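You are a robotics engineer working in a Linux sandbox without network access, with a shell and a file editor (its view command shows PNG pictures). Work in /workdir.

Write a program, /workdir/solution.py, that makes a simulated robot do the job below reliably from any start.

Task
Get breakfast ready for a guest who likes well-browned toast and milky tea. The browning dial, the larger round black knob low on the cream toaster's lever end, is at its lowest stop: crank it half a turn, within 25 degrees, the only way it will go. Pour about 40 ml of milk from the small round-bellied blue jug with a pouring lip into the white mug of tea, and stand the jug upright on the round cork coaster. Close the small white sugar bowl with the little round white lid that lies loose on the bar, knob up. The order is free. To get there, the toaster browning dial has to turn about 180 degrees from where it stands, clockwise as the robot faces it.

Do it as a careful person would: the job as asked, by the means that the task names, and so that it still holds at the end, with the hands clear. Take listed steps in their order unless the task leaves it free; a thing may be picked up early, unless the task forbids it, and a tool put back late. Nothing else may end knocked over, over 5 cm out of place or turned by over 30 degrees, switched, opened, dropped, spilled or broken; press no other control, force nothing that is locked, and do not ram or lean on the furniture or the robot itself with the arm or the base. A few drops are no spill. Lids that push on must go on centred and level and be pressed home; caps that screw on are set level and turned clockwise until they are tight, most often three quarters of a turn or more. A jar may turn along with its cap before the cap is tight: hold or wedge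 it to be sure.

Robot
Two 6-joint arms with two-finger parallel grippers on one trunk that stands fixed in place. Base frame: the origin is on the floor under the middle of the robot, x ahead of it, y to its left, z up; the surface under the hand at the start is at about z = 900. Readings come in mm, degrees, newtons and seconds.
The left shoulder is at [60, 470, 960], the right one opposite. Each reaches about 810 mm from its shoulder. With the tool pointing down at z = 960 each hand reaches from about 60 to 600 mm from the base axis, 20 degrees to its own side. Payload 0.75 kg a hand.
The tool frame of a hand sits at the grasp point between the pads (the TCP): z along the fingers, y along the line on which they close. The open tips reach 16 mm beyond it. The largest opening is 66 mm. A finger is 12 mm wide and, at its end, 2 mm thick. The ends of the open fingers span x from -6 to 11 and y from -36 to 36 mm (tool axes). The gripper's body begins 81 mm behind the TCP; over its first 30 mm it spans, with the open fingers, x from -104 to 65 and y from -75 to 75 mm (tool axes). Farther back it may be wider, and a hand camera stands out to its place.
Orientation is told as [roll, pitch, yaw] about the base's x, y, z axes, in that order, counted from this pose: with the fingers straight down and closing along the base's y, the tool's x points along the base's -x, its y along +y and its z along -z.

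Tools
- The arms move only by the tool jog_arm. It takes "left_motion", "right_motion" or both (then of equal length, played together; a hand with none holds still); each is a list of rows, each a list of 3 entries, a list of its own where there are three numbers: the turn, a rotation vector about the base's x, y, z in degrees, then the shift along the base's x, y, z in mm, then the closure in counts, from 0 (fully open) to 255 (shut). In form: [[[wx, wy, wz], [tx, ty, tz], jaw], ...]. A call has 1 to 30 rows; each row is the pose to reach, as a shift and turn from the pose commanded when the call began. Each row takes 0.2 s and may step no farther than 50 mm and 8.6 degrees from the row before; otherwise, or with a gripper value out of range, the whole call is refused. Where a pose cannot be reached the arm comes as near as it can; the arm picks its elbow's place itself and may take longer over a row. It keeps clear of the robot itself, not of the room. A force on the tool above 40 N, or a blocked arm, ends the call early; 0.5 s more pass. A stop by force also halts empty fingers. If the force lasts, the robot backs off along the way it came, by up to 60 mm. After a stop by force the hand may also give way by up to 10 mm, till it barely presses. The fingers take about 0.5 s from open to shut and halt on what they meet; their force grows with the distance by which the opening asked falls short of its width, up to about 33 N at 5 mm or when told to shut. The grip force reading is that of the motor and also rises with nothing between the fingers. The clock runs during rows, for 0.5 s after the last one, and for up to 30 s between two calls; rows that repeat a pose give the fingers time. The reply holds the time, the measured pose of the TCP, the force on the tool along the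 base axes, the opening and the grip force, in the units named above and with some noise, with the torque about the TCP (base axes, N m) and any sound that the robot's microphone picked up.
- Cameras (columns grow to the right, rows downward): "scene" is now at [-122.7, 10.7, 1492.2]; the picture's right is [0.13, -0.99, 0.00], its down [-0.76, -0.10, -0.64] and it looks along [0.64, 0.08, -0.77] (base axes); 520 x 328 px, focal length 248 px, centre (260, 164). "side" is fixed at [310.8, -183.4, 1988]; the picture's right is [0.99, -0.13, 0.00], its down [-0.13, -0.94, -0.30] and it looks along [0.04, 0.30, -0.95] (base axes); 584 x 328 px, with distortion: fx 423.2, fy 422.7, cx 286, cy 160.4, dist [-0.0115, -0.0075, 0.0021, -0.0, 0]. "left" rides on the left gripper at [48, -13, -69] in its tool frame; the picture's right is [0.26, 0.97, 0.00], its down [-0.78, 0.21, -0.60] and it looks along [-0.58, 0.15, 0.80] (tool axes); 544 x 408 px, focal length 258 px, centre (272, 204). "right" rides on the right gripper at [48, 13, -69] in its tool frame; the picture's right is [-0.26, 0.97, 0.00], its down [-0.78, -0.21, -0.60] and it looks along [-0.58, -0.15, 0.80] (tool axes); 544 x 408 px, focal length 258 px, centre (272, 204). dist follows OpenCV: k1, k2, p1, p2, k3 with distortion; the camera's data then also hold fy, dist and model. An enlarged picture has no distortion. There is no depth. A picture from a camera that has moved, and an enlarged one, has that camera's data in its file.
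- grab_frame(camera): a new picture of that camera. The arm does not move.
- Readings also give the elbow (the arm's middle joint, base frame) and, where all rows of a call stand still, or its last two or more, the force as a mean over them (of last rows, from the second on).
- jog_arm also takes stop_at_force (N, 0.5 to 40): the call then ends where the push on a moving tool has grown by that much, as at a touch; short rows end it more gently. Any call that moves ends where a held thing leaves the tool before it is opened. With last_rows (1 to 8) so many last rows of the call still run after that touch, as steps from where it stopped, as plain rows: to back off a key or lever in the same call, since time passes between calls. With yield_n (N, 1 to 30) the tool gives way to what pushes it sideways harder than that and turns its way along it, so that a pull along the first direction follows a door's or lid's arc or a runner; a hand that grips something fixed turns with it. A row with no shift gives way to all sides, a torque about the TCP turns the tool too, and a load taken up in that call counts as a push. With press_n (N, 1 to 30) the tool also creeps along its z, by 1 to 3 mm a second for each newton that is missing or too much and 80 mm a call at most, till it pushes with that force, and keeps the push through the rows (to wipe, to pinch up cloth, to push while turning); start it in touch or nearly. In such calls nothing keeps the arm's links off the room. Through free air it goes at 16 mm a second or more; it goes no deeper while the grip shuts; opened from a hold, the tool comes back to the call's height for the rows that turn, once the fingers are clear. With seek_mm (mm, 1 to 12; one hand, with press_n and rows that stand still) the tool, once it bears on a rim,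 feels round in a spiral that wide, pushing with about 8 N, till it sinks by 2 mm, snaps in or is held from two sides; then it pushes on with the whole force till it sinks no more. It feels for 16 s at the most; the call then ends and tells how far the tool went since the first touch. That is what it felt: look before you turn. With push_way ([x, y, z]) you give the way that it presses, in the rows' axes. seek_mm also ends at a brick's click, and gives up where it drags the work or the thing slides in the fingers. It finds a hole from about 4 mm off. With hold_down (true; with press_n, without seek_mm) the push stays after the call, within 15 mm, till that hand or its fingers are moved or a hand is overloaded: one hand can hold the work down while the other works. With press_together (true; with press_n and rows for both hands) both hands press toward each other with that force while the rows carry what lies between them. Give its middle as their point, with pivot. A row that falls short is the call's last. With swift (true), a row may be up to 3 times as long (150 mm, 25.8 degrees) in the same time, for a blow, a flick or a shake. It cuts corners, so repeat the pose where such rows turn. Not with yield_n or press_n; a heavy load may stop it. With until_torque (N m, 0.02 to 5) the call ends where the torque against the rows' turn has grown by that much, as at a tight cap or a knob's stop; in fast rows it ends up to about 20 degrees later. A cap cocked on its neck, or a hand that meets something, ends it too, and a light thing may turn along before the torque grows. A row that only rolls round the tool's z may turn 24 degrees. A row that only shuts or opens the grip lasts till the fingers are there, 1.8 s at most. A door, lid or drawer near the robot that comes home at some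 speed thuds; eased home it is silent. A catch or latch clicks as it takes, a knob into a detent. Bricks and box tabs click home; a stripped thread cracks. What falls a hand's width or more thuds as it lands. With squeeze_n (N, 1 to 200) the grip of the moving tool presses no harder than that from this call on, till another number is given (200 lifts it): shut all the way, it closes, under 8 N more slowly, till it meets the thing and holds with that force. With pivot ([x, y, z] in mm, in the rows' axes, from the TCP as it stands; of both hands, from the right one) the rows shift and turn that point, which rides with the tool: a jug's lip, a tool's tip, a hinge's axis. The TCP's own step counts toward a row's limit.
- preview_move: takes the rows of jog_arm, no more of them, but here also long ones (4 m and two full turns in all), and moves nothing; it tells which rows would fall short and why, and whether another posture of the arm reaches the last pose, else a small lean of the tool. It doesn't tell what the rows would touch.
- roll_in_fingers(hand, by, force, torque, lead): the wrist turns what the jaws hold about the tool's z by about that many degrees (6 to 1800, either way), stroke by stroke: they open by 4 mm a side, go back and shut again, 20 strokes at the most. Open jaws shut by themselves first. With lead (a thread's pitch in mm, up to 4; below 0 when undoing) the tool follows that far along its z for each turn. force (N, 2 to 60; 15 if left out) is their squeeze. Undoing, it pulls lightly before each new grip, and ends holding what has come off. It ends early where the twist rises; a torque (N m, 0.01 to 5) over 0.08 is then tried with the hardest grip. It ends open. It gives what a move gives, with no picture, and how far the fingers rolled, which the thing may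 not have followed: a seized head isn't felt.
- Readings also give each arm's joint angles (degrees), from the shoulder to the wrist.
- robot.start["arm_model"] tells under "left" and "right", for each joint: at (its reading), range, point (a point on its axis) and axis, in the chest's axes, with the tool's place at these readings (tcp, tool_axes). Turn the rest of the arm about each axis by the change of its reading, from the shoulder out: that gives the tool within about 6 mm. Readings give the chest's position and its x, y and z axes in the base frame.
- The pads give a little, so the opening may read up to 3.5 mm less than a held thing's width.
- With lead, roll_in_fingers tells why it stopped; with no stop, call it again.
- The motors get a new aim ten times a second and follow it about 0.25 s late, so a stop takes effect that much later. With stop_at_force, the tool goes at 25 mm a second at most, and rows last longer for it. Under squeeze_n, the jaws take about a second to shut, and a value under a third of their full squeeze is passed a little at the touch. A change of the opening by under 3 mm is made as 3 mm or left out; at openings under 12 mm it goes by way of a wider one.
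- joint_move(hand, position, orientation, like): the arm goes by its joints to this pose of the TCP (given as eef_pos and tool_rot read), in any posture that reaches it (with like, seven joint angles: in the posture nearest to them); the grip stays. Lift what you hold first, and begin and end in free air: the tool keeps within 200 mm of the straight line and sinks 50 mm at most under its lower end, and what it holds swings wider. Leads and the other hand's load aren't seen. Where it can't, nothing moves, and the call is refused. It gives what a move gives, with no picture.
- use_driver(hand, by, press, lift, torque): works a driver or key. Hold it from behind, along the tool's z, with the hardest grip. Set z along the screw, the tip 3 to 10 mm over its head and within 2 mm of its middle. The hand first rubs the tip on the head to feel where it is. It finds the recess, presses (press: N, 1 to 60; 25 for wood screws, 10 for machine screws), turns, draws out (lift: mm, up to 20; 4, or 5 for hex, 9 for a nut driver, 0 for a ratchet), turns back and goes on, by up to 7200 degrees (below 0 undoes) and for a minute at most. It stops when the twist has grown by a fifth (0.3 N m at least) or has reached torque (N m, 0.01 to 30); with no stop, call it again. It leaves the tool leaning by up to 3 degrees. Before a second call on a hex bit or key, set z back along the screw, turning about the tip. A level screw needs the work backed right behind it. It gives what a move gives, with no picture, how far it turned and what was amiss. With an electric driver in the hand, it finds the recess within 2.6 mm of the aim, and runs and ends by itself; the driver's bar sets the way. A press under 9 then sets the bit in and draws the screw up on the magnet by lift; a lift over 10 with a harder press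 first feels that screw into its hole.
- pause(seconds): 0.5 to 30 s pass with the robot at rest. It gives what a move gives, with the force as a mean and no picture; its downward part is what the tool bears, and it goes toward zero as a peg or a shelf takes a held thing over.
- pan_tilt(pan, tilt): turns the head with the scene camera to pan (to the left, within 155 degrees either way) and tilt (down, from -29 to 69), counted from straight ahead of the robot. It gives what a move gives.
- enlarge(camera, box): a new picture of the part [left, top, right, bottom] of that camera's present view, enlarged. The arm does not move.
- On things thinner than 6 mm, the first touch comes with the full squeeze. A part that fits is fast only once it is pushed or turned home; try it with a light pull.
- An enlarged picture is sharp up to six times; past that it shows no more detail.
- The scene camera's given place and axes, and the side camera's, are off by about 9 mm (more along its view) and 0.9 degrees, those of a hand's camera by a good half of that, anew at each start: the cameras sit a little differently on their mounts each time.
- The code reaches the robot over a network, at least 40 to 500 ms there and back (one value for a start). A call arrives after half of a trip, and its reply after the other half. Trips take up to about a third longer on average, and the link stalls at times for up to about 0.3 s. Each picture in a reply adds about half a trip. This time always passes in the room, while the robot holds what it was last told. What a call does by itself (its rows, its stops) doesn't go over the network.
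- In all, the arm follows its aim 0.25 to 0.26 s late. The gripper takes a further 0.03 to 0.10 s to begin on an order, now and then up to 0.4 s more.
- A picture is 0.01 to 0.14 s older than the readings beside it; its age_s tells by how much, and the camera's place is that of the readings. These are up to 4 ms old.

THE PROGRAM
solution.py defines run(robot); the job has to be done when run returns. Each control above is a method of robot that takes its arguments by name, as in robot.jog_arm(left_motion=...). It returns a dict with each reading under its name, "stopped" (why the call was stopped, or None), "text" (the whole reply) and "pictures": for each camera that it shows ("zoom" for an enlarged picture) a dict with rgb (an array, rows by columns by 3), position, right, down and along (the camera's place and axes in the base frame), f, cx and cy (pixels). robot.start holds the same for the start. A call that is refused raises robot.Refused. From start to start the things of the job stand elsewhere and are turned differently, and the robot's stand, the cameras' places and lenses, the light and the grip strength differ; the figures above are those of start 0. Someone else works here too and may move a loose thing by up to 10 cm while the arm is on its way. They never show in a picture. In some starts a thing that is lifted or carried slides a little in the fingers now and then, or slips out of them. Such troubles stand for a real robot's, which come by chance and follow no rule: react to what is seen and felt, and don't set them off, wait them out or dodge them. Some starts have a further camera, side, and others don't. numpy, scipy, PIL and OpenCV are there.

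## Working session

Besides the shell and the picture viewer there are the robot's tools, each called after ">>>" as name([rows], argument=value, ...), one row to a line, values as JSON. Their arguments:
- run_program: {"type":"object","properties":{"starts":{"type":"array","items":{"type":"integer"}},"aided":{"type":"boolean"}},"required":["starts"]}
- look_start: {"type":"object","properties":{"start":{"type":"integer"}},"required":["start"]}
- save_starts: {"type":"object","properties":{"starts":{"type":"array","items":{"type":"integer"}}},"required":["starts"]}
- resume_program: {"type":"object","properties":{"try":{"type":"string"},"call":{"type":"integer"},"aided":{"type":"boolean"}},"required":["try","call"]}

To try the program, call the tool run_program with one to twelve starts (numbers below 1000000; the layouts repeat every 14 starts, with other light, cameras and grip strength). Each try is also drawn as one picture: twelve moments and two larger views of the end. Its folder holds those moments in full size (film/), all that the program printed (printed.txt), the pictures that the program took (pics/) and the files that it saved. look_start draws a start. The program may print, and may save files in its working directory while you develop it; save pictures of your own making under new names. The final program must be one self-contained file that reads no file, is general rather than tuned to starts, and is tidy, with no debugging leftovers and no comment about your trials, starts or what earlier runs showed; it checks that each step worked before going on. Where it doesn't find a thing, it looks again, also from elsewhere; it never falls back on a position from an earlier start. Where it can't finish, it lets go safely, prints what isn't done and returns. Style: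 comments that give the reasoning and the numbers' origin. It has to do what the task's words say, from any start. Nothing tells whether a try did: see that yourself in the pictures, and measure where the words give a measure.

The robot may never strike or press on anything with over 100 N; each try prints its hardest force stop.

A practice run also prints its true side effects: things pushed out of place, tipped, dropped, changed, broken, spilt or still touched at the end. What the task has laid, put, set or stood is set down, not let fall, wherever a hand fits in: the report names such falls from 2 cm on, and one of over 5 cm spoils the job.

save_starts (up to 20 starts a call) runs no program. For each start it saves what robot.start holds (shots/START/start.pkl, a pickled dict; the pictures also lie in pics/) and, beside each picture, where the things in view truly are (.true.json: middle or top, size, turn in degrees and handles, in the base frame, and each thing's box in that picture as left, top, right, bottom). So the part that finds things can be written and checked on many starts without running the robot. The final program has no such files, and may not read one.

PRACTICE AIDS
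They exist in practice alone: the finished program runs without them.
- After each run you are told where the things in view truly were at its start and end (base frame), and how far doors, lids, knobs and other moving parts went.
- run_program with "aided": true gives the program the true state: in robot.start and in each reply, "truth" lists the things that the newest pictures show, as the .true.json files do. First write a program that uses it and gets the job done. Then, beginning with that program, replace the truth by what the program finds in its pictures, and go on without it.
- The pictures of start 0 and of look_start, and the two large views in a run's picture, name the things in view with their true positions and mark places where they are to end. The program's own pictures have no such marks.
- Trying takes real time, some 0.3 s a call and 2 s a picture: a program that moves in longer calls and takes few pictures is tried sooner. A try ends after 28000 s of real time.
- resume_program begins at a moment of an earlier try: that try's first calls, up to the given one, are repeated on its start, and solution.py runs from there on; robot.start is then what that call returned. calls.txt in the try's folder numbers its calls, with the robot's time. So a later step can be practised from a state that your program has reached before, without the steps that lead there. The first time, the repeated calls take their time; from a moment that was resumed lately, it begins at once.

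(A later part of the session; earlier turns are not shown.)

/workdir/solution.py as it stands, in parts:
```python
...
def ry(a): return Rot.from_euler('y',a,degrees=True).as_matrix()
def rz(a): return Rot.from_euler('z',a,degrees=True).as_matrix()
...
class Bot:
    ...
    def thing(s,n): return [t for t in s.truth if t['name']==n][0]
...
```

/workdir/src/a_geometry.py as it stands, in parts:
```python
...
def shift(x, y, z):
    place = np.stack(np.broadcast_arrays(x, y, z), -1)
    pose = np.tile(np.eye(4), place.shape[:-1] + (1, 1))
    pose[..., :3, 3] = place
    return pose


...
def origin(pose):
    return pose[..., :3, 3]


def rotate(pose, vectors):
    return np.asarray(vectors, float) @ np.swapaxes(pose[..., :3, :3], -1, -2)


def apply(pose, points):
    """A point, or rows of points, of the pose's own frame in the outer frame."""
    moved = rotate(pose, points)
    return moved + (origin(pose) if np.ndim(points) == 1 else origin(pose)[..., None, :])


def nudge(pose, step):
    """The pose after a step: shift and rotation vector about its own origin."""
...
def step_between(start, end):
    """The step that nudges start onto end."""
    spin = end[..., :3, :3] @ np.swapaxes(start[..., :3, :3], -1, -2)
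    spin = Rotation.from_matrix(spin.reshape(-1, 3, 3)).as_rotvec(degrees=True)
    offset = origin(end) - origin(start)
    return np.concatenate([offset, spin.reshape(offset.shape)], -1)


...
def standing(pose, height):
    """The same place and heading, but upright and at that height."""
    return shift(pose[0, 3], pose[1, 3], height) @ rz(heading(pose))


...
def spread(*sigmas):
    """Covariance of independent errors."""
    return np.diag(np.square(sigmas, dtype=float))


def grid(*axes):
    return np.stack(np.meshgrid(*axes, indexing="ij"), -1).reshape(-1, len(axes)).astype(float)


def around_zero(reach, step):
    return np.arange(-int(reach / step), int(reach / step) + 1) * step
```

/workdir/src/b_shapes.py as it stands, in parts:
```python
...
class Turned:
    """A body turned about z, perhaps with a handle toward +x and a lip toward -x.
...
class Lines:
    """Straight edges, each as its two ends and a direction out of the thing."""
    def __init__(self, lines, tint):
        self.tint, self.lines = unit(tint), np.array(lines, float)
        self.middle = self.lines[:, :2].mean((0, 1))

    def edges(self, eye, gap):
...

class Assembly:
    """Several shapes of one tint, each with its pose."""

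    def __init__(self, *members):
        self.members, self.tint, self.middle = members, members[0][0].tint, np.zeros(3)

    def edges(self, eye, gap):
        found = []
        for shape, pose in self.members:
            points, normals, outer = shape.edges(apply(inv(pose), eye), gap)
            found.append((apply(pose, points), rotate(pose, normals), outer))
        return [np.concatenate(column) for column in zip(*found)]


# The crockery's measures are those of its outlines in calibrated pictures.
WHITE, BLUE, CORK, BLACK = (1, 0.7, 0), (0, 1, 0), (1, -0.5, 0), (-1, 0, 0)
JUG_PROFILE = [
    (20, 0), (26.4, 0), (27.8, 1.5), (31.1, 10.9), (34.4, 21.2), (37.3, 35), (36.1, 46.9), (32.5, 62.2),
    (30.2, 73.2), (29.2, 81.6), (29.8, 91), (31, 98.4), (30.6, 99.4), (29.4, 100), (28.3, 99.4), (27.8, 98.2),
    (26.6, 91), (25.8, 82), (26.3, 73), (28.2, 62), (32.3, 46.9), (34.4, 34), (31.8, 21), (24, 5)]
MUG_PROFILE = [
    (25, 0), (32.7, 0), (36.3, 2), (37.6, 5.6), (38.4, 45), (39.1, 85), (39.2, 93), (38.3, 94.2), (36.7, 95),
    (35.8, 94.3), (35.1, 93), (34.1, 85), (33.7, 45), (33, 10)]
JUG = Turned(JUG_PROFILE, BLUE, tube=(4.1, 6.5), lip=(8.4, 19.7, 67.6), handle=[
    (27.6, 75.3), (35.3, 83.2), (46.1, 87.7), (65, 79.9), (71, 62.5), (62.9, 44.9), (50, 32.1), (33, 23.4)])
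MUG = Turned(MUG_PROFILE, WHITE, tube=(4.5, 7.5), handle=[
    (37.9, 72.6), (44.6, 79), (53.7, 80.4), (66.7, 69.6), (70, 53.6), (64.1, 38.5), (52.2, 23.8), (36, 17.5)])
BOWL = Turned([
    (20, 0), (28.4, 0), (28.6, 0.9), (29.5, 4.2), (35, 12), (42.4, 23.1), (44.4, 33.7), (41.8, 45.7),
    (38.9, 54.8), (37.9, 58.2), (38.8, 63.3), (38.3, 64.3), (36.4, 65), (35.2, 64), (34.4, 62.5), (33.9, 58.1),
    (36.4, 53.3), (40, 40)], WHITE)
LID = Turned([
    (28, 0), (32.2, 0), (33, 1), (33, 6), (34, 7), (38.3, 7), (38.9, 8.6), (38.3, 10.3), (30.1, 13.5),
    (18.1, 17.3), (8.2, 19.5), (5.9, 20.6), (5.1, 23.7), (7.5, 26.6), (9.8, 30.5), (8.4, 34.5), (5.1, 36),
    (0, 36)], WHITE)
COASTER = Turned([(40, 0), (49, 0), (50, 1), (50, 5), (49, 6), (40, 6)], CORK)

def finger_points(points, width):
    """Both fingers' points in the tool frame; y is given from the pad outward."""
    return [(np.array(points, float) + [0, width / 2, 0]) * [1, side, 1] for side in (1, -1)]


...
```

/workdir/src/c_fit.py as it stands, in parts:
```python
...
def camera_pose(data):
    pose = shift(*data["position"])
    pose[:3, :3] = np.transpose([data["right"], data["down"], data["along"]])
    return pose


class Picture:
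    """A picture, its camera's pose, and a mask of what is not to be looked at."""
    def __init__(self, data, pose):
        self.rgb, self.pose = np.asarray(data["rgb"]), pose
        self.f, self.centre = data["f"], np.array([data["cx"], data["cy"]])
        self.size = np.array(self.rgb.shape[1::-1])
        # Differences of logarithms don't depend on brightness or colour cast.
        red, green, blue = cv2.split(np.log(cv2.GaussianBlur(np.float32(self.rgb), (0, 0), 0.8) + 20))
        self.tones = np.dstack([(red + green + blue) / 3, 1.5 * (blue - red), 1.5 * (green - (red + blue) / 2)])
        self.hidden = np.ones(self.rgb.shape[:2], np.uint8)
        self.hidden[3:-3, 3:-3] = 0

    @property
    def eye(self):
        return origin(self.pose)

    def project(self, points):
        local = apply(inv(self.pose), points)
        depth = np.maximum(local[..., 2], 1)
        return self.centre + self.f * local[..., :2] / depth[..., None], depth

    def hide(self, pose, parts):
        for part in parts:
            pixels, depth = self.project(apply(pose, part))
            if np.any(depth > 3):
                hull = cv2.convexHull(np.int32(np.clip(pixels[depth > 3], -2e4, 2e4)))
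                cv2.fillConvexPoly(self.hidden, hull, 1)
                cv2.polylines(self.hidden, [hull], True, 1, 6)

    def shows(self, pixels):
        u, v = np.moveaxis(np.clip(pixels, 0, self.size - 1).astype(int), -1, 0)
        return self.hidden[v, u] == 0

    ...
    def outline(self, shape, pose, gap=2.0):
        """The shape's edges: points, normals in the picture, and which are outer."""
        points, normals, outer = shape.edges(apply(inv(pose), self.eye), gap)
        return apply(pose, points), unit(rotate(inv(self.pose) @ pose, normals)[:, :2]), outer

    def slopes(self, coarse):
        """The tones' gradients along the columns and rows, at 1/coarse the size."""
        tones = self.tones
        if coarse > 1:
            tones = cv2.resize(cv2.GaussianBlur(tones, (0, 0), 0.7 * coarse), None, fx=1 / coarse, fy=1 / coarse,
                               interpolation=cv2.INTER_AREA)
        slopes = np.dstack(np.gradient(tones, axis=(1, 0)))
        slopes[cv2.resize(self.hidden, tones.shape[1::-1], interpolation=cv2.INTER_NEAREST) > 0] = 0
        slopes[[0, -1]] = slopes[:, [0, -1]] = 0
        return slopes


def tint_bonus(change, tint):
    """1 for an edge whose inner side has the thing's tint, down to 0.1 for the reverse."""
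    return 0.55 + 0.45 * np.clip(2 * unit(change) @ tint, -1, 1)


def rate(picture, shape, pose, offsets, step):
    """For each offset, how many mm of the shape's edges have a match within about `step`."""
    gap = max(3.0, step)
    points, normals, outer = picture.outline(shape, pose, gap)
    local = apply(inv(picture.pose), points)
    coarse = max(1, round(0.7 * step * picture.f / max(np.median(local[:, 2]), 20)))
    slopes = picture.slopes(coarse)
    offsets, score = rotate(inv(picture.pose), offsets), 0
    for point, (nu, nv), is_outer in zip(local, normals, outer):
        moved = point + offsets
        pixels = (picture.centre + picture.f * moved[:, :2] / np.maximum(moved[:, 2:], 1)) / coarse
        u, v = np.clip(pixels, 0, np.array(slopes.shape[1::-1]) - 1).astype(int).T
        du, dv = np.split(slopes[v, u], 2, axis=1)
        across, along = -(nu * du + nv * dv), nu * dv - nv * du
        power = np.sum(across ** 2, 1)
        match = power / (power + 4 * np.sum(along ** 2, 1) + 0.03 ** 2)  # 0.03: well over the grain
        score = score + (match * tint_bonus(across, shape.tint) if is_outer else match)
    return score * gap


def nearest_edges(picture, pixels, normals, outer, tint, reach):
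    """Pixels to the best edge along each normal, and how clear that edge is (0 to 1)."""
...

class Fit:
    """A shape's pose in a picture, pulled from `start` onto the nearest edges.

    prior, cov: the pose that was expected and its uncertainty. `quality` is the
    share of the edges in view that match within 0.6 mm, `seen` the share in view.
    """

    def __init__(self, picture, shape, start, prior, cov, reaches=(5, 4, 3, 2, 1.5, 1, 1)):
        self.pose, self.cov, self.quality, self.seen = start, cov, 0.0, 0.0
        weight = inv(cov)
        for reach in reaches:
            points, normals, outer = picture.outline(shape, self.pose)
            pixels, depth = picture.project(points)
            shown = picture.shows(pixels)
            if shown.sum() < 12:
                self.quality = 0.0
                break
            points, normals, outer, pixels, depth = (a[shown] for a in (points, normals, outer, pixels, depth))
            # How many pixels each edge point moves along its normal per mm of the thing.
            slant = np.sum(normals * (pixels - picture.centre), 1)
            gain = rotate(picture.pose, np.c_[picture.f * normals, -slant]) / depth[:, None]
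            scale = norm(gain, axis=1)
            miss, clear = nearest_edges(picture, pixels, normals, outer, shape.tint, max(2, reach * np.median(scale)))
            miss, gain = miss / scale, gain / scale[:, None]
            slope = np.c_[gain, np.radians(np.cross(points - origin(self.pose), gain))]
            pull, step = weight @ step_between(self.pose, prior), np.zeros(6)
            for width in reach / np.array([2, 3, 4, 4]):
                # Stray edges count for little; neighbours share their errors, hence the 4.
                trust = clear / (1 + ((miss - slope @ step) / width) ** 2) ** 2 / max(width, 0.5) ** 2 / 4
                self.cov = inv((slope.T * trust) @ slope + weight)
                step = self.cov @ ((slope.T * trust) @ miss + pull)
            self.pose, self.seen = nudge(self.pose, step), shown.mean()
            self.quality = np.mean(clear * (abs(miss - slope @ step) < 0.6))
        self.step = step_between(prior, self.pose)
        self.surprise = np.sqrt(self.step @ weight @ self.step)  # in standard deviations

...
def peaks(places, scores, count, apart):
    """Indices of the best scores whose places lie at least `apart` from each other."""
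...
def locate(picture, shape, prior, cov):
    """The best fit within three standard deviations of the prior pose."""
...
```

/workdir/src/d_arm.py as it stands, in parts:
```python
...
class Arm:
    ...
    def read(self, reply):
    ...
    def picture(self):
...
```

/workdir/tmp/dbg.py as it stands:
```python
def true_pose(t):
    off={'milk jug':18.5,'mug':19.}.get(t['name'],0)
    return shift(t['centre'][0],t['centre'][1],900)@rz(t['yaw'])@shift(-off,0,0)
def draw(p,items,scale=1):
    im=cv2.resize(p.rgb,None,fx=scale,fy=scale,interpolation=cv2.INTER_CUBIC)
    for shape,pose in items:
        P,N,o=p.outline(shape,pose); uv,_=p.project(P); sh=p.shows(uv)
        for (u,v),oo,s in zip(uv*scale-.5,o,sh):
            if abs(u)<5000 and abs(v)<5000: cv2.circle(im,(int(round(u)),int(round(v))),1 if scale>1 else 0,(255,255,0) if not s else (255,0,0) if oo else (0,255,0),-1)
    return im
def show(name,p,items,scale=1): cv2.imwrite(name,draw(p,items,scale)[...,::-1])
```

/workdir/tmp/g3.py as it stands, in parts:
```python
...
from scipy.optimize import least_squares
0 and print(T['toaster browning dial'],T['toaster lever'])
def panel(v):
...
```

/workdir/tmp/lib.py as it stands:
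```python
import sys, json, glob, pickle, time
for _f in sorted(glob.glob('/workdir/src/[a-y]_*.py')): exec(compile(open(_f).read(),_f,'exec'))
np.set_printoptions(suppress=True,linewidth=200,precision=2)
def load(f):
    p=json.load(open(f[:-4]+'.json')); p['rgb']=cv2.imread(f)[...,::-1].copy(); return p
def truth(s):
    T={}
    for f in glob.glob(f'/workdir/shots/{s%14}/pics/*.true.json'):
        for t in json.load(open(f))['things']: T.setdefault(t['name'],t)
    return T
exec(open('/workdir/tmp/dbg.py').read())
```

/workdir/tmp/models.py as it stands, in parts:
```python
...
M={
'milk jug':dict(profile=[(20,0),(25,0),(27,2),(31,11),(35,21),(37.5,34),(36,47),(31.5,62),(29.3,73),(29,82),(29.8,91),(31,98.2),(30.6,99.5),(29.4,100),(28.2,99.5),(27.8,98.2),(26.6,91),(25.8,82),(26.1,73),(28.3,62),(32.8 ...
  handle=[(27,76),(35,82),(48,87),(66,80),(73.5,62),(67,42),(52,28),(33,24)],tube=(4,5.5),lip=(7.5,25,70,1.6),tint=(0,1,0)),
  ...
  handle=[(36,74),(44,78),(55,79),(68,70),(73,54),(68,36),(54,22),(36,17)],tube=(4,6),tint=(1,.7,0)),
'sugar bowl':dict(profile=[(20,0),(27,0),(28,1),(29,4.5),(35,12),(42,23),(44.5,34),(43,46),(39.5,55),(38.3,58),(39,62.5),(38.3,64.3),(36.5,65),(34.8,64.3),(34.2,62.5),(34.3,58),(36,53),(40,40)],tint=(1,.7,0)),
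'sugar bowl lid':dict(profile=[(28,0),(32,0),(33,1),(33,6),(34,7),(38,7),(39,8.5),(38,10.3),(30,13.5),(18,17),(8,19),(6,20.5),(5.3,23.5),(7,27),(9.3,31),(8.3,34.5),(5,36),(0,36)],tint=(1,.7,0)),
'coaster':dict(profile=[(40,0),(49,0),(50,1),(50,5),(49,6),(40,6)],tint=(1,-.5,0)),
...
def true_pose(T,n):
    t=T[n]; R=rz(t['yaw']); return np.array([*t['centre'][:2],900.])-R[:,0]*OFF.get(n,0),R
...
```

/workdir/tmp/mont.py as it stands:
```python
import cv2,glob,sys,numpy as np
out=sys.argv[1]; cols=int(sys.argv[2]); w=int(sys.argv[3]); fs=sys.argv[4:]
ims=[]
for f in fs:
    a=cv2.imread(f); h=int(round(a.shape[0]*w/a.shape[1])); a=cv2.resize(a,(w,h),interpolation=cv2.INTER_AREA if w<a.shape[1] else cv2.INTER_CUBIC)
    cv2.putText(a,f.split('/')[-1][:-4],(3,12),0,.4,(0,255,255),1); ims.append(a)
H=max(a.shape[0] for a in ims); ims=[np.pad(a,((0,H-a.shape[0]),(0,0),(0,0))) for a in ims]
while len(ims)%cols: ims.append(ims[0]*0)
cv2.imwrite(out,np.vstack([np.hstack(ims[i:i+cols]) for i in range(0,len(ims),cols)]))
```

View /workdir/tmp/a.png

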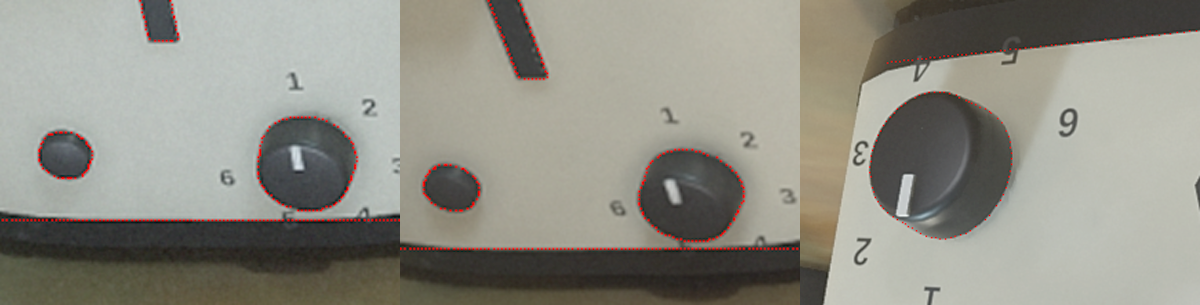

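```bash
cd /workdir; python3 - <<'E'
s=open('src/b_shapes.py').read()
a=s.index('class Assembly'); b=s.index('# The crockery')
s=s[:a]+'''class Silhouettes:
    """The outer edges of several shapes of one tint, each with its pose."""

    def __init__(self, middle, *members):
        self.members, self.tint, self.middle = members, members[0][0].tint, np.array(middle, float)

    def edges(self, eye, gap):
        found = []
        for shape, pose in self.members:
            points, normals, outer = shape.edges(apply(inv(pose), eye), 0.7 * gap)
            found.append((apply(pose, points[outer]), rotate(pose, normals[outer]), outer[outer]))
        return [np.concatenate(column) for column in zip(*found)]


'''+s[b:]
s=s.replace('''

def finger_points''','''

# The toaster is known by the black parts of its lever end: dial, cancel button,
# the lever's slot and the plinth. The origin is on the bar below the dial, in
# the plane of that end; x goes into the toaster.
DIAL_HEIGHT, DIAL_RADIUS, DIAL_DEPTH = 38.0, 11.8, 9.8
DIAL = Turned([(9, 0), (11.5, 0), (DIAL_RADIUS, 0.3), (11.4, 5), (11.1, 8.6), (9.9, DIAL_DEPTH), (0, DIAL_DEPTH)], BLACK)
BUTTON = Turned([(3, 0), (6, 0), (6.3, 0.3), (6.3, 3), (5.1, 4.2), (0, 4.2)], BLACK)
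PANEL = Silhouettes(
    (0, 20, 50), (DIAL, shift(0, 0, DIAL_HEIGHT) @ ry(-90)), (BUTTON, shift(0, 60, 38.5) @ ry(-90)),
    (Lines([[(-0.7, 33.7, 73), (-0.7, 33.7, 120), (0, 1, 0)], [(-0.7, 26.3, 73), (-0.7, 26.3, 120), (0, -1, 0)],
            [(-0.7, 27.3, 72.8), (-0.7, 32.7, 72.8), (0, 0, -1)], [(0, -10, 16.6), (0, 70, 16.6), (0, 0, 1)]], BLACK),
     np.eye(4)))


def finger_points''',1)
s=s.replace("        self.middle = self.lines[:, :2].mean((0, 1))\n","")
open('src/b_shapes.py','w').write(s)
s=open('src/c_fit.py').read()
s=s.replace("        self.hidden[3:-3, 3:-3] = 0\n","        self.hidden[3:-3, 3:-3] = 0\n        self.gradients = {}\n")
s=s.replace("""                cv2.polylines(self.hidden, [hull], True, 1, 6)
""","""                cv2.polylines(self.hidden, [hull], True, 1, 6)
        self.gradients = {}
""")
a=s.index("        tones = self.tones\n"); b=s.index("def tint_bonus")
s=s[:a]+'''        if coarse not in self.gradients:
            tones = self.tones
            if coarse > 1:
                tones = cv2.resize(cv2.GaussianBlur(tones, (0, 0), 0.7 * coarse), None, fx=1 / coarse, fy=1 / coarse,
                                   interpolation=cv2.INTER_AREA)
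            slopes = np.dstack(np.gradient(tones, axis=(1, 0)))
            slopes[cv2.resize(self.hidden, tones.shape[1::-1], interpolation=cv2.INTER_NEAREST) > 0] = 0
            slopes[[0, -1]] = slopes[:, [0, -1]] = 0
            self.gradients[coarse] = slopes
        return self.gradients[coarse]


'''+s[b:]
s=s.replace('"""For each offset, how many mm of the shape\'s edges have a match within about `step`."""\n    gap = max(3.0, step)\n    points, normals, outer = picture.outline(shape, pose, gap)','"""For each offset, the share of the shape\'s edges that have a match within about `step`."""\n    points, normals, outer = picture.outline(shape, pose, max(3.0, step))').replace("    return score * gap\n","    return score / len(points)\n")
s=s.replace("self.pose, self.cov, self.quality, self.seen = start, cov, 0.0, 0.0","self.pose, self.cov, self.quality, self.seen, self.count = start, cov, 0.0, 0.0, 0")
s=s.replace("self.pose, self.seen = nudge(self.pose, step), shown.mean()","self.pose, self.seen, self.count = nudge(self.pose, step), shown.mean(), shown.sum()")
open('src/c_fit.py','w').write(s)
E
cat > src/e_things.py <<'E'
# --------------------------------------------------- things and finding them

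class Thing:
    """One thing of the job, and where it was last seen.

    blueness: the range of its second tone. Blue glaze gives 0.7 to 1.5, white
    china and the toaster about 0, cork -0.7; the colour cast adds up to 0.3.
    blocks: upright rounded boxes that cover it, as centre x, y, half sizes x, y,
    corner radius and height. spheres: cover it while it is carried.
    """

    def __init__(self, name, shape, blueness, blocks, spheres=(), plain=None):
        self.name, self.shape, self.blueness = name, shape, blueness
        self.blocks, self.spheres = np.array(blocks, float), np.array(spheres, float)
        self.plain = plain or shape  # without handle and lip, to find it however it is turned
        self.pose, self.doubt = None, 3.0

    def has_colour(self, picture, pose):
        points, _, _ = picture.outline(self.plain, pose)
        pixels, _ = picture.project(points)
        body = cv2.fillConvexPoly(np.zeros_like(picture.hidden), cv2.convexHull(np.int32(pixels)), 1) > picture.hidden
        return body.any() and self.blueness[0] < np.median(picture.tones[body, 1]) < self.blueness[1]

    def identify(self, picture, pose, cov):
        """The fit near that pose, with the heading found afresh; None if it isn't this thing."""
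        fit = locate(picture, self.plain, pose, cov)
        if self.plain is not self.shape and fit.quality > 0.3:
            cov = cov + spread(0, 0, 0, 0, 0, 12)
            fits = [Fit(picture, self.shape, fit.pose @ rz(a), pose @ rz(a), cov, (3, 2, 1)) for a in range(0, 360, 15)]
            # A handle that shows has to match; one that is hidden proves nothing.
            best = max(fits, key=lambda f: f.count * (f.quality - 0.55))
            fit = Fit(picture, self.shape, best.pose, standing(best.pose, pose[2, 3]), cov, (2, 1.5, 1, 1))
        return fit if fit.quality > 0.55 and fit.seen > 0.35 and self.has_colour(picture, fit.pose) else None

    def candidates(self, picture, height, count=3):
        """The likeliest places in a wide picture, over all of the bar that the arms reach."""
        places, scores = [], []
        offsets = grid(around_zero(72, 4), around_zero(72, 4), [0])
        # The outline hardly changes within a cell of 144 mm.
        for x, y in grid(np.arange(280, 720, 144), around_zero(580, 144)):
            cell = shift(x, y, height)
            places.append(origin(cell) + offsets)
            scores.append(rate(picture, self.plain, cell, offsets, 3))
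        places, scores = np.vstack(places), np.concatenate(scores)
        poses = [shift(*places[i]) for i in peaks(places, scores, 2 * count, 35) if scores[i] > 0.1]
        return [pose for pose in poses if self.has_colour(picture, pose)][:count]


def job_things():
    white, ring = (-0.5, 0.5), [(x, y) for x in (-18, 18) for y in (-18, 18)]
    return [
        Thing("mug", MUG, white, [(0, 0, 0, 0, 39, 95), (55, 0, 13, 0, 8, 85)], plain=Turned(MUG_PROFILE, WHITE)),
        Thing("jug", JUG, (0.4, 3), [(0, 0, 0, 0, 38, 100), (55, 0, 14, 0, 7, 92)], plain=Turned(JUG_PROFILE, BLUE),
              spheres=[(0, 0, 37, 37), (0, 0, 72, 29), (52, 0, 66, 24), (-30, 0, 92, 9)]
              + [(0.8 * x, 0.8 * y, 10, 10) for x, y in ring]),
        Thing("sugar bowl", BOWL, white, [(0, 0, 0, 0, 45, 65)]),
        # The toaster is 170 wide, 270 long and 190 high; its lever stands out 27 at the top.
        Thing("toaster", PANEL, (-0.6, 0.5), [(135, 30, 105, 55, 30, 195), (-12, 30, 10, 12, 5, 172)]),
        Thing("lid", LID, white, [(0, 0, 0, 0, 39, 18), (0, 0, 0, 0, 10, 36)],
              spheres=[(1.1 * x, 1.1 * y, 11, 11) for x, y in ring]),
        Thing("coaster", COASTER, (-2, -0.15), [(0, 0, 0, 0, 50, 6)])]


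class Camera:
    """Wide and close views through one of the robot's cameras."""

    def __init__(self, robot, name, place):
        self.robot, self.name, self.place = robot, name, place  # place: makes a Picture of a picture's data
        self.data = robot.grab_frame(camera=name)["pictures"][name]
        self.whole = place(self.data)

    def enlarged(self, centre, zoom):
        half = self.whole.size / zoom / 2
        centre = np.clip(centre, half, self.whole.size - half)
        box = [int(round(v)) for v in (*(centre - half), *(centre + half))]
        return self.robot.enlarge(camera=self.name, box=box)["pictures"]["zoom"]

    def close_up(self, point, radius=80):
        centre, depth = self.whole.project(point)
        zoom = np.clip(self.whole.size[1] * depth / (2 * radius * self.whole.f), 1, 6)  # 6: sharp up to there
        return self.place(self.enlarged(centre, zoom))

    def survey(self, zoom=2.5):
        """The whole view, with the band that shows the bar pieced together from enlargements."""
        size = np.int32(self.whole.size * zoom)
        data = {**self.data, **{key: self.data[key] * zoom for key in ("f", "cx", "cy")}}
        data["rgb"] = cv2.resize(self.whole.rgb, tuple(size), interpolation=cv2.INTER_CUBIC)
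        row = self.whole.project([450, 0, COUNTER + 40])[0][1]
        for share in (0.2, 0.5, 0.8):
            tile = self.enlarged(np.array([share * self.whole.size[0], row]), zoom)
            k = data["f"] / tile["f"]
            warp = np.array([[k, 0, data["cx"] - k * tile["cx"]], [0, k, data["cy"] - k * tile["cy"]]])
            cv2.warpAffine(np.asarray(tile["rgb"]), warp, tuple(size), data["rgb"], cv2.INTER_LINEAR,
                           cv2.BORDER_TRANSPARENT)
        return self.place(data)


E
cd tmp; cat > g4.py <<'E'
from lib import *
NAME={'mug':'mug','jug':'milk jug','sugar bowl':'sugar bowl','toaster':'toaster browning dial','lid':'sugar bowl lid','coaster':'coaster'}
ORD=['jug','mug','sugar bowl','lid','coaster','toaster']
for s,k in ((0,4),(2,5),(3,4),(5,5),(13,4)):
    fs=sorted(glob.glob(f'/workdir/runs/005_start{s}/pics/*zoom.png')); 
    class R:
        i=0
        def grab_frame(self,camera): return {'pictures':{'scene':load(f'/workdir/runs/005_start{s}/pics/{k:03d}_scene.png')}}
        def enlarge(self,camera,box): self.i+=1; return {'pictures':{'zoom':load(fs[self.i-1])}}
    cam=Camera(R(),'scene',lambda d:Picture(d,camera_pose(d))); P=cam.survey(); T=truth(s)
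    for th in job_things():
        t0=time.time(); C=th.candidates(P,900); tp=true_pose({'yaw':0,**T[NAME[th.name]]}); t1=time.time()
        d=load(fs[3+ORD.index(th.name)]); p=Picture(d,camera_pose(d)); e=[int(norm(origin(c)-origin(tp))) for c in C]
        F=th.identify(p,C[int(np.argmin(e))],spread(12,12,10,1,1,1))
        print(s,th.name,e,'%.1f %.1f'%(t1-t0,time.time()-t1),None if F is None else (step_between(tp,F.pose)[[0,1,2,5]],round(F.quality,2),round(F.seen,2),F.count,round(float(F.surprise),1)))
E
python3 g4.py | sed 's/np.float64//g; s/np.int64//g; s/array//'
```

```text
0 mug [5, 137, 191] 1.0 0.4 (([-4.69, -6.03,  0.31,  0.1 ]), (0.9), (1.0), (244), 0.1)
0 jug [10, 624, 576] 1.1 0.5 (([ 5.15, -6.57, -7.4 , -0.13]), (0.9), (1.0), (304), 0.8)
0 sugar bowl [7, 119, 36] 1.2 0.1 (([  2.  ,  -5.44,  -4.33, -54.  ]), (0.72), (1.0), (215), 0.5)
0 toaster [14, 539, 323] 1.1 0.1 (([ 13.06,  -7.42, -11.1 ,  -0.7 ]), (0.97), (1.0), (236), 1.8)
0 lid [9, 178, 145] 0.9 0.1 (([  0.26,  -6.16,  -5.4 , 172.  ]), (0.73), (1.0), (147), 0.8)
0 coaster [12, 850, 848] 0.6 0.1 (([  8.79,  -6.01, -10.45,  71.  ]), (0.88), (1.0), (85), 1.4)
2 mug [15, 299, 185] 1.0 0.4 (([ -9.47, -13.76,   2.18, 174.33]), (0.89), (1.0), (169), 0.8)
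2 jug [14, 506, 473] 1.2 0.6 (([  3.52, -16.28,  -6.15,  10.22]), (0.74), (1.0), (288), 1.1)
2 sugar bowl [14, 300, 156] 1.2 0.1 (([ -1.77, -13.01,   1.53,  90.  ]), (0.9), (1.0), (218), 0.6)
2 toaster [22, 467, 383] 1.1 0.1 (([  7.94, -17.11, -10.87,  -0.16]), (0.98), (1.0), (240), 1.6)
2 lid [16, 181, 191] 0.8 0.1 (([  -2.2 ,  -14.75,   -1.98, -165.  ]), (0.89), (1.0), (148), 0.8)
2 coaster [20, 516, 270] 0.6 0.1 (([   5.65,  -15.88,  -11.66, -148.  ]), (0.81), (1.0), (81), 1.5)
3 mug [31, 142, 173] 1.0 0.4 (([18.64, -6.84, 11.81, -0.98]), (0.85), (1.0), (197), 1.7)
3 jug [30, 550, 520] 1.2 0.5 (([ 27.47,  -9.33,   3.25, -35.23]), (0.82), (0.91), (218), 0.4)
3 sugar bowl [26, 12, 271] 1.3 0.2 (([22.24, -6.45,  6.29, 64.  ]), (0.89), (1.0), (226), 3.1)
3 toaster [38, 511, 436] 1.2 0.1 (([38.23, -8.63,  0.02, -0.37]), (0.99), (0.87), (207), 0.5)
3 lid [36, 277, 853] 0.9 0.1 (([ 20.24,  -8.63,  11.29, -73.  ]), (0.91), (1.0), (147), 1.9)
3 coaster [31, 123, 272] 0.6 0.1 (([  29.97,   -8.48,   -0.95, -152.  ]), (0.95), (1.0), (84), 0.7)
5 mug [18, 200, 371] 1.0 0.3 (([-19.19,  -1.06,  -0.01,   0.61]), (0.93), (1.0), (240), 0.4)
5 jug [14, 513, 465] 1.2 0.5 (([-7.61, -1.3 , -8.03,  0.04]), (0.87), (1.0), (300), 1.0)
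5 sugar bowl [15, 191, 194] 1.3 0.2 (([-9.92,  0.64, -4.26, 87.  ]), (0.78), (1.0), (217), 0.7)
5 toaster [18, 451, 594] 1.1 0.1 (([-11.99,  -7.51,  -3.08,  -0.18]), (0.8), (1.0), (240), 0.6)
5 lid [10, 205] 0.9 0.1 (([-11.03,   2.36,  -2.  , 132.  ]), (0.88), (1.0), (148), 0.5)
5 coaster [16, 294, 865] 0.6 0.1 (([ -5.17,  -0.07, -12.67, 116.  ]), (0.96), (1.0), (87), 1.8)
13 mug [201, 28, 180] 1.0 0.3 (([ 14.47,   5.77,   9.5 , 121.04]), (0.83), (0.79), (138), 1.0)
13 jug [18, 582, 521] 1.2 0.6 (([ 20.33,   4.52,   2.09, -82.48]), (0.71), (0.87), (218), 0.4)
13 sugar bowl [27, 172, 306] 1.3 0.2 (([ 20.93,   6.72,   6.43, 117.  ]), (0.95), (1.0), (220), 1.0)
13 toaster [29, 397, 359] 1.2 0.1 (([26.3 ,  8.87,  0.19,  0.46]), (0.99), (0.94), (225), 0.6)
13 lid [28, 386, 177] 0.9 0.1 (([20.5 ,  9.39,  6.62, 68.  ]), (0.84), (1.0), (142), 1.1)
13 coaster [21, 291, 810] 0.6 0.1 (([ 25.3 ,   8.8 ,  -5.26, -88.  ]), (0.95), (1.0), (82), 1.2)
```

```bash
cd /workdir; python3 - <<'E'
s=open('src/e_things.py').read()
a=s.index("            cov = cov + spread(0, 0, 0, 0, 0, 12)"); b=s.index("        return fit if fit.quality")
s=s[:a]+'''            angles = np.arange(0, 360, 4)
            scores = np.array([evidence(picture, self.shape, fit.pose @ rz(a)) for a in angles])
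            cov = cov + spread(0, 0, 0, 0, 0, 8)
            fits = [Fit(picture, self.shape, fit.pose @ rz(a), pose @ rz(a), cov, (3, 2, 1.5, 1, 1))
                    for a in angles[peaks(angles[:, None], scores, 3, 20)]]
            fit = max(fits, key=lambda f: evidence(picture, self.shape, f.pose))
'''+s[b:]
open('src/e_things.py','w').write(s)
s=open('src/c_fit.py').read()
s=s.replace('''class Fit:''','''def evidence(picture, shape, pose):
    """Edges that have a match count for the pose, those in view without one against it."""
    points, normals, outer = picture.outline(shape, pose)
    pixels, depth = picture.project(points)
    scale = picture.f / np.median(depth)
    miss, clear = nearest_edges(picture, pixels, normals, outer, shape.tint, max(2, 2.5 * scale))
    return np.sum((np.sqrt(clear) * np.exp(-(miss / scale / 1.3) ** 2) - 0.4) * picture.shows(pixels))


class Fit:''')
s=s.replace("self.pose, self.cov, self.quality, self.seen, self.count = start, cov, 0.0, 0.0, 0","self.pose, self.cov, self.quality, self.seen = start, cov, 0.0, 0.0")
s=s.replace("self.pose, self.seen, self.count = nudge(self.pose, step), shown.mean(), shown.sum()","self.pose, self.seen = nudge(self.pose, step), shown.mean()")
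open('src/c_fit.py','w').write(s)
s=open('tmp/g4.py').read().replace("F.count,","").replace("for th in job_things():","for th in job_things()[:2]:")+"        if F: show(f'o_{s}{th.name}.png',p,[(th.shape,F.pose)]); print('    ',np.int32([evidence(p,th.shape,F.pose@rz(a)) for a in range(0,360,20)]))\n"
open('tmp/g4.py','w').write(s)
E
cd tmp; python3 g4.py | sed 's/np.float64//g; s/np.int64//g; s/array//'
```

```text
0 mug [5, 137, 191] 1.0 0.4 (([-4.66, -6.03,  0.28,  0.1 ]), (0.89), (1.0), 0.2)
     [124  53  57  44  50  53  38  37  41  43  56  70  71  71  66  54  43  50]
0 jug [10, 624, 576] 1.1 0.6 (([ 5.  , -6.64, -7.21, -0.12]), (0.9), (1.0), 0.9)
     [159  77  81  71  70  48  52  31  34  50  79  85  83  81  69  49  47  55]
2 mug [15, 299, 185] 1.0 0.4 (([ -9.24, -13.77,   1.99, -21.93]), (0.72), (1.0), 0.9)
     [87 75 66 42 50 44 48 56 73 78 83 81 70 63 54 49 45 64]
2 jug [14, 506, 473] 1.1 0.6 (([  3.1 , -16.22,  -5.5 ,  -0.4 ]), (0.94), (1.0), 1.1)
     [153  76  67  63  58  42  30  33  37  52  74  66  58  48  43  47  47  60]
3 mug [31, 142, 173] 0.9 0.4 (([18.87, -6.85, 11.58, -0.99]), (0.85), (1.0), 1.9)
     [96 54 51 50 46 49 57 34 48 42 41 42 42 53 61 72 71 69]
3 jug [30, 550, 520] 1.1 0.6 (([25.8 , -9.6 ,  5.18, -0.28]), (0.97), (1.0), 1.1)
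     [149  80  73  60  64  78  79  94  89  75  68  63  66  70  81  92  97 100]
5 mug [18, 200, 371] 0.9 0.4 (([-19.17,  -1.06,  -0.03,   0.6 ]), (0.93), (1.0), 0.4)
     [131  73  46  66  59  59  54  52  57  72  80  81  84  82  63  55  50  60]
5 jug [14, 513, 465] 1.1 0.6 (([-7.73, -1.33, -7.89,  0.04]), (0.87), (1.0), 1.2)
     [152  66  70  67  72  81  74  79  65  57  49  44  49  62  66  71  67  77]
13 mug [201, 28, 180] 1.0 0.4 (([18.38,  5.23,  4.92,  3.36]), (0.63), (0.91), 1.0)
     [83 35 27 35 53 59 57 56 38 25 22 21 20 29 33 30 36 39]
13 jug [18, 582, 521] 1.1 0.6 (([19.91,  4.47,  2.95,  0.81]), (0.92), (1.0), 0.6)
     [159  62  50  52  57  59  54  36  37  34  55  46  59  73  77  78  67  64]
```

```bash
cd /workdir/tmp; python3 mont.py a.png 2 640 o_2mug.png o_13mug.png
```

```text
(no output)
```

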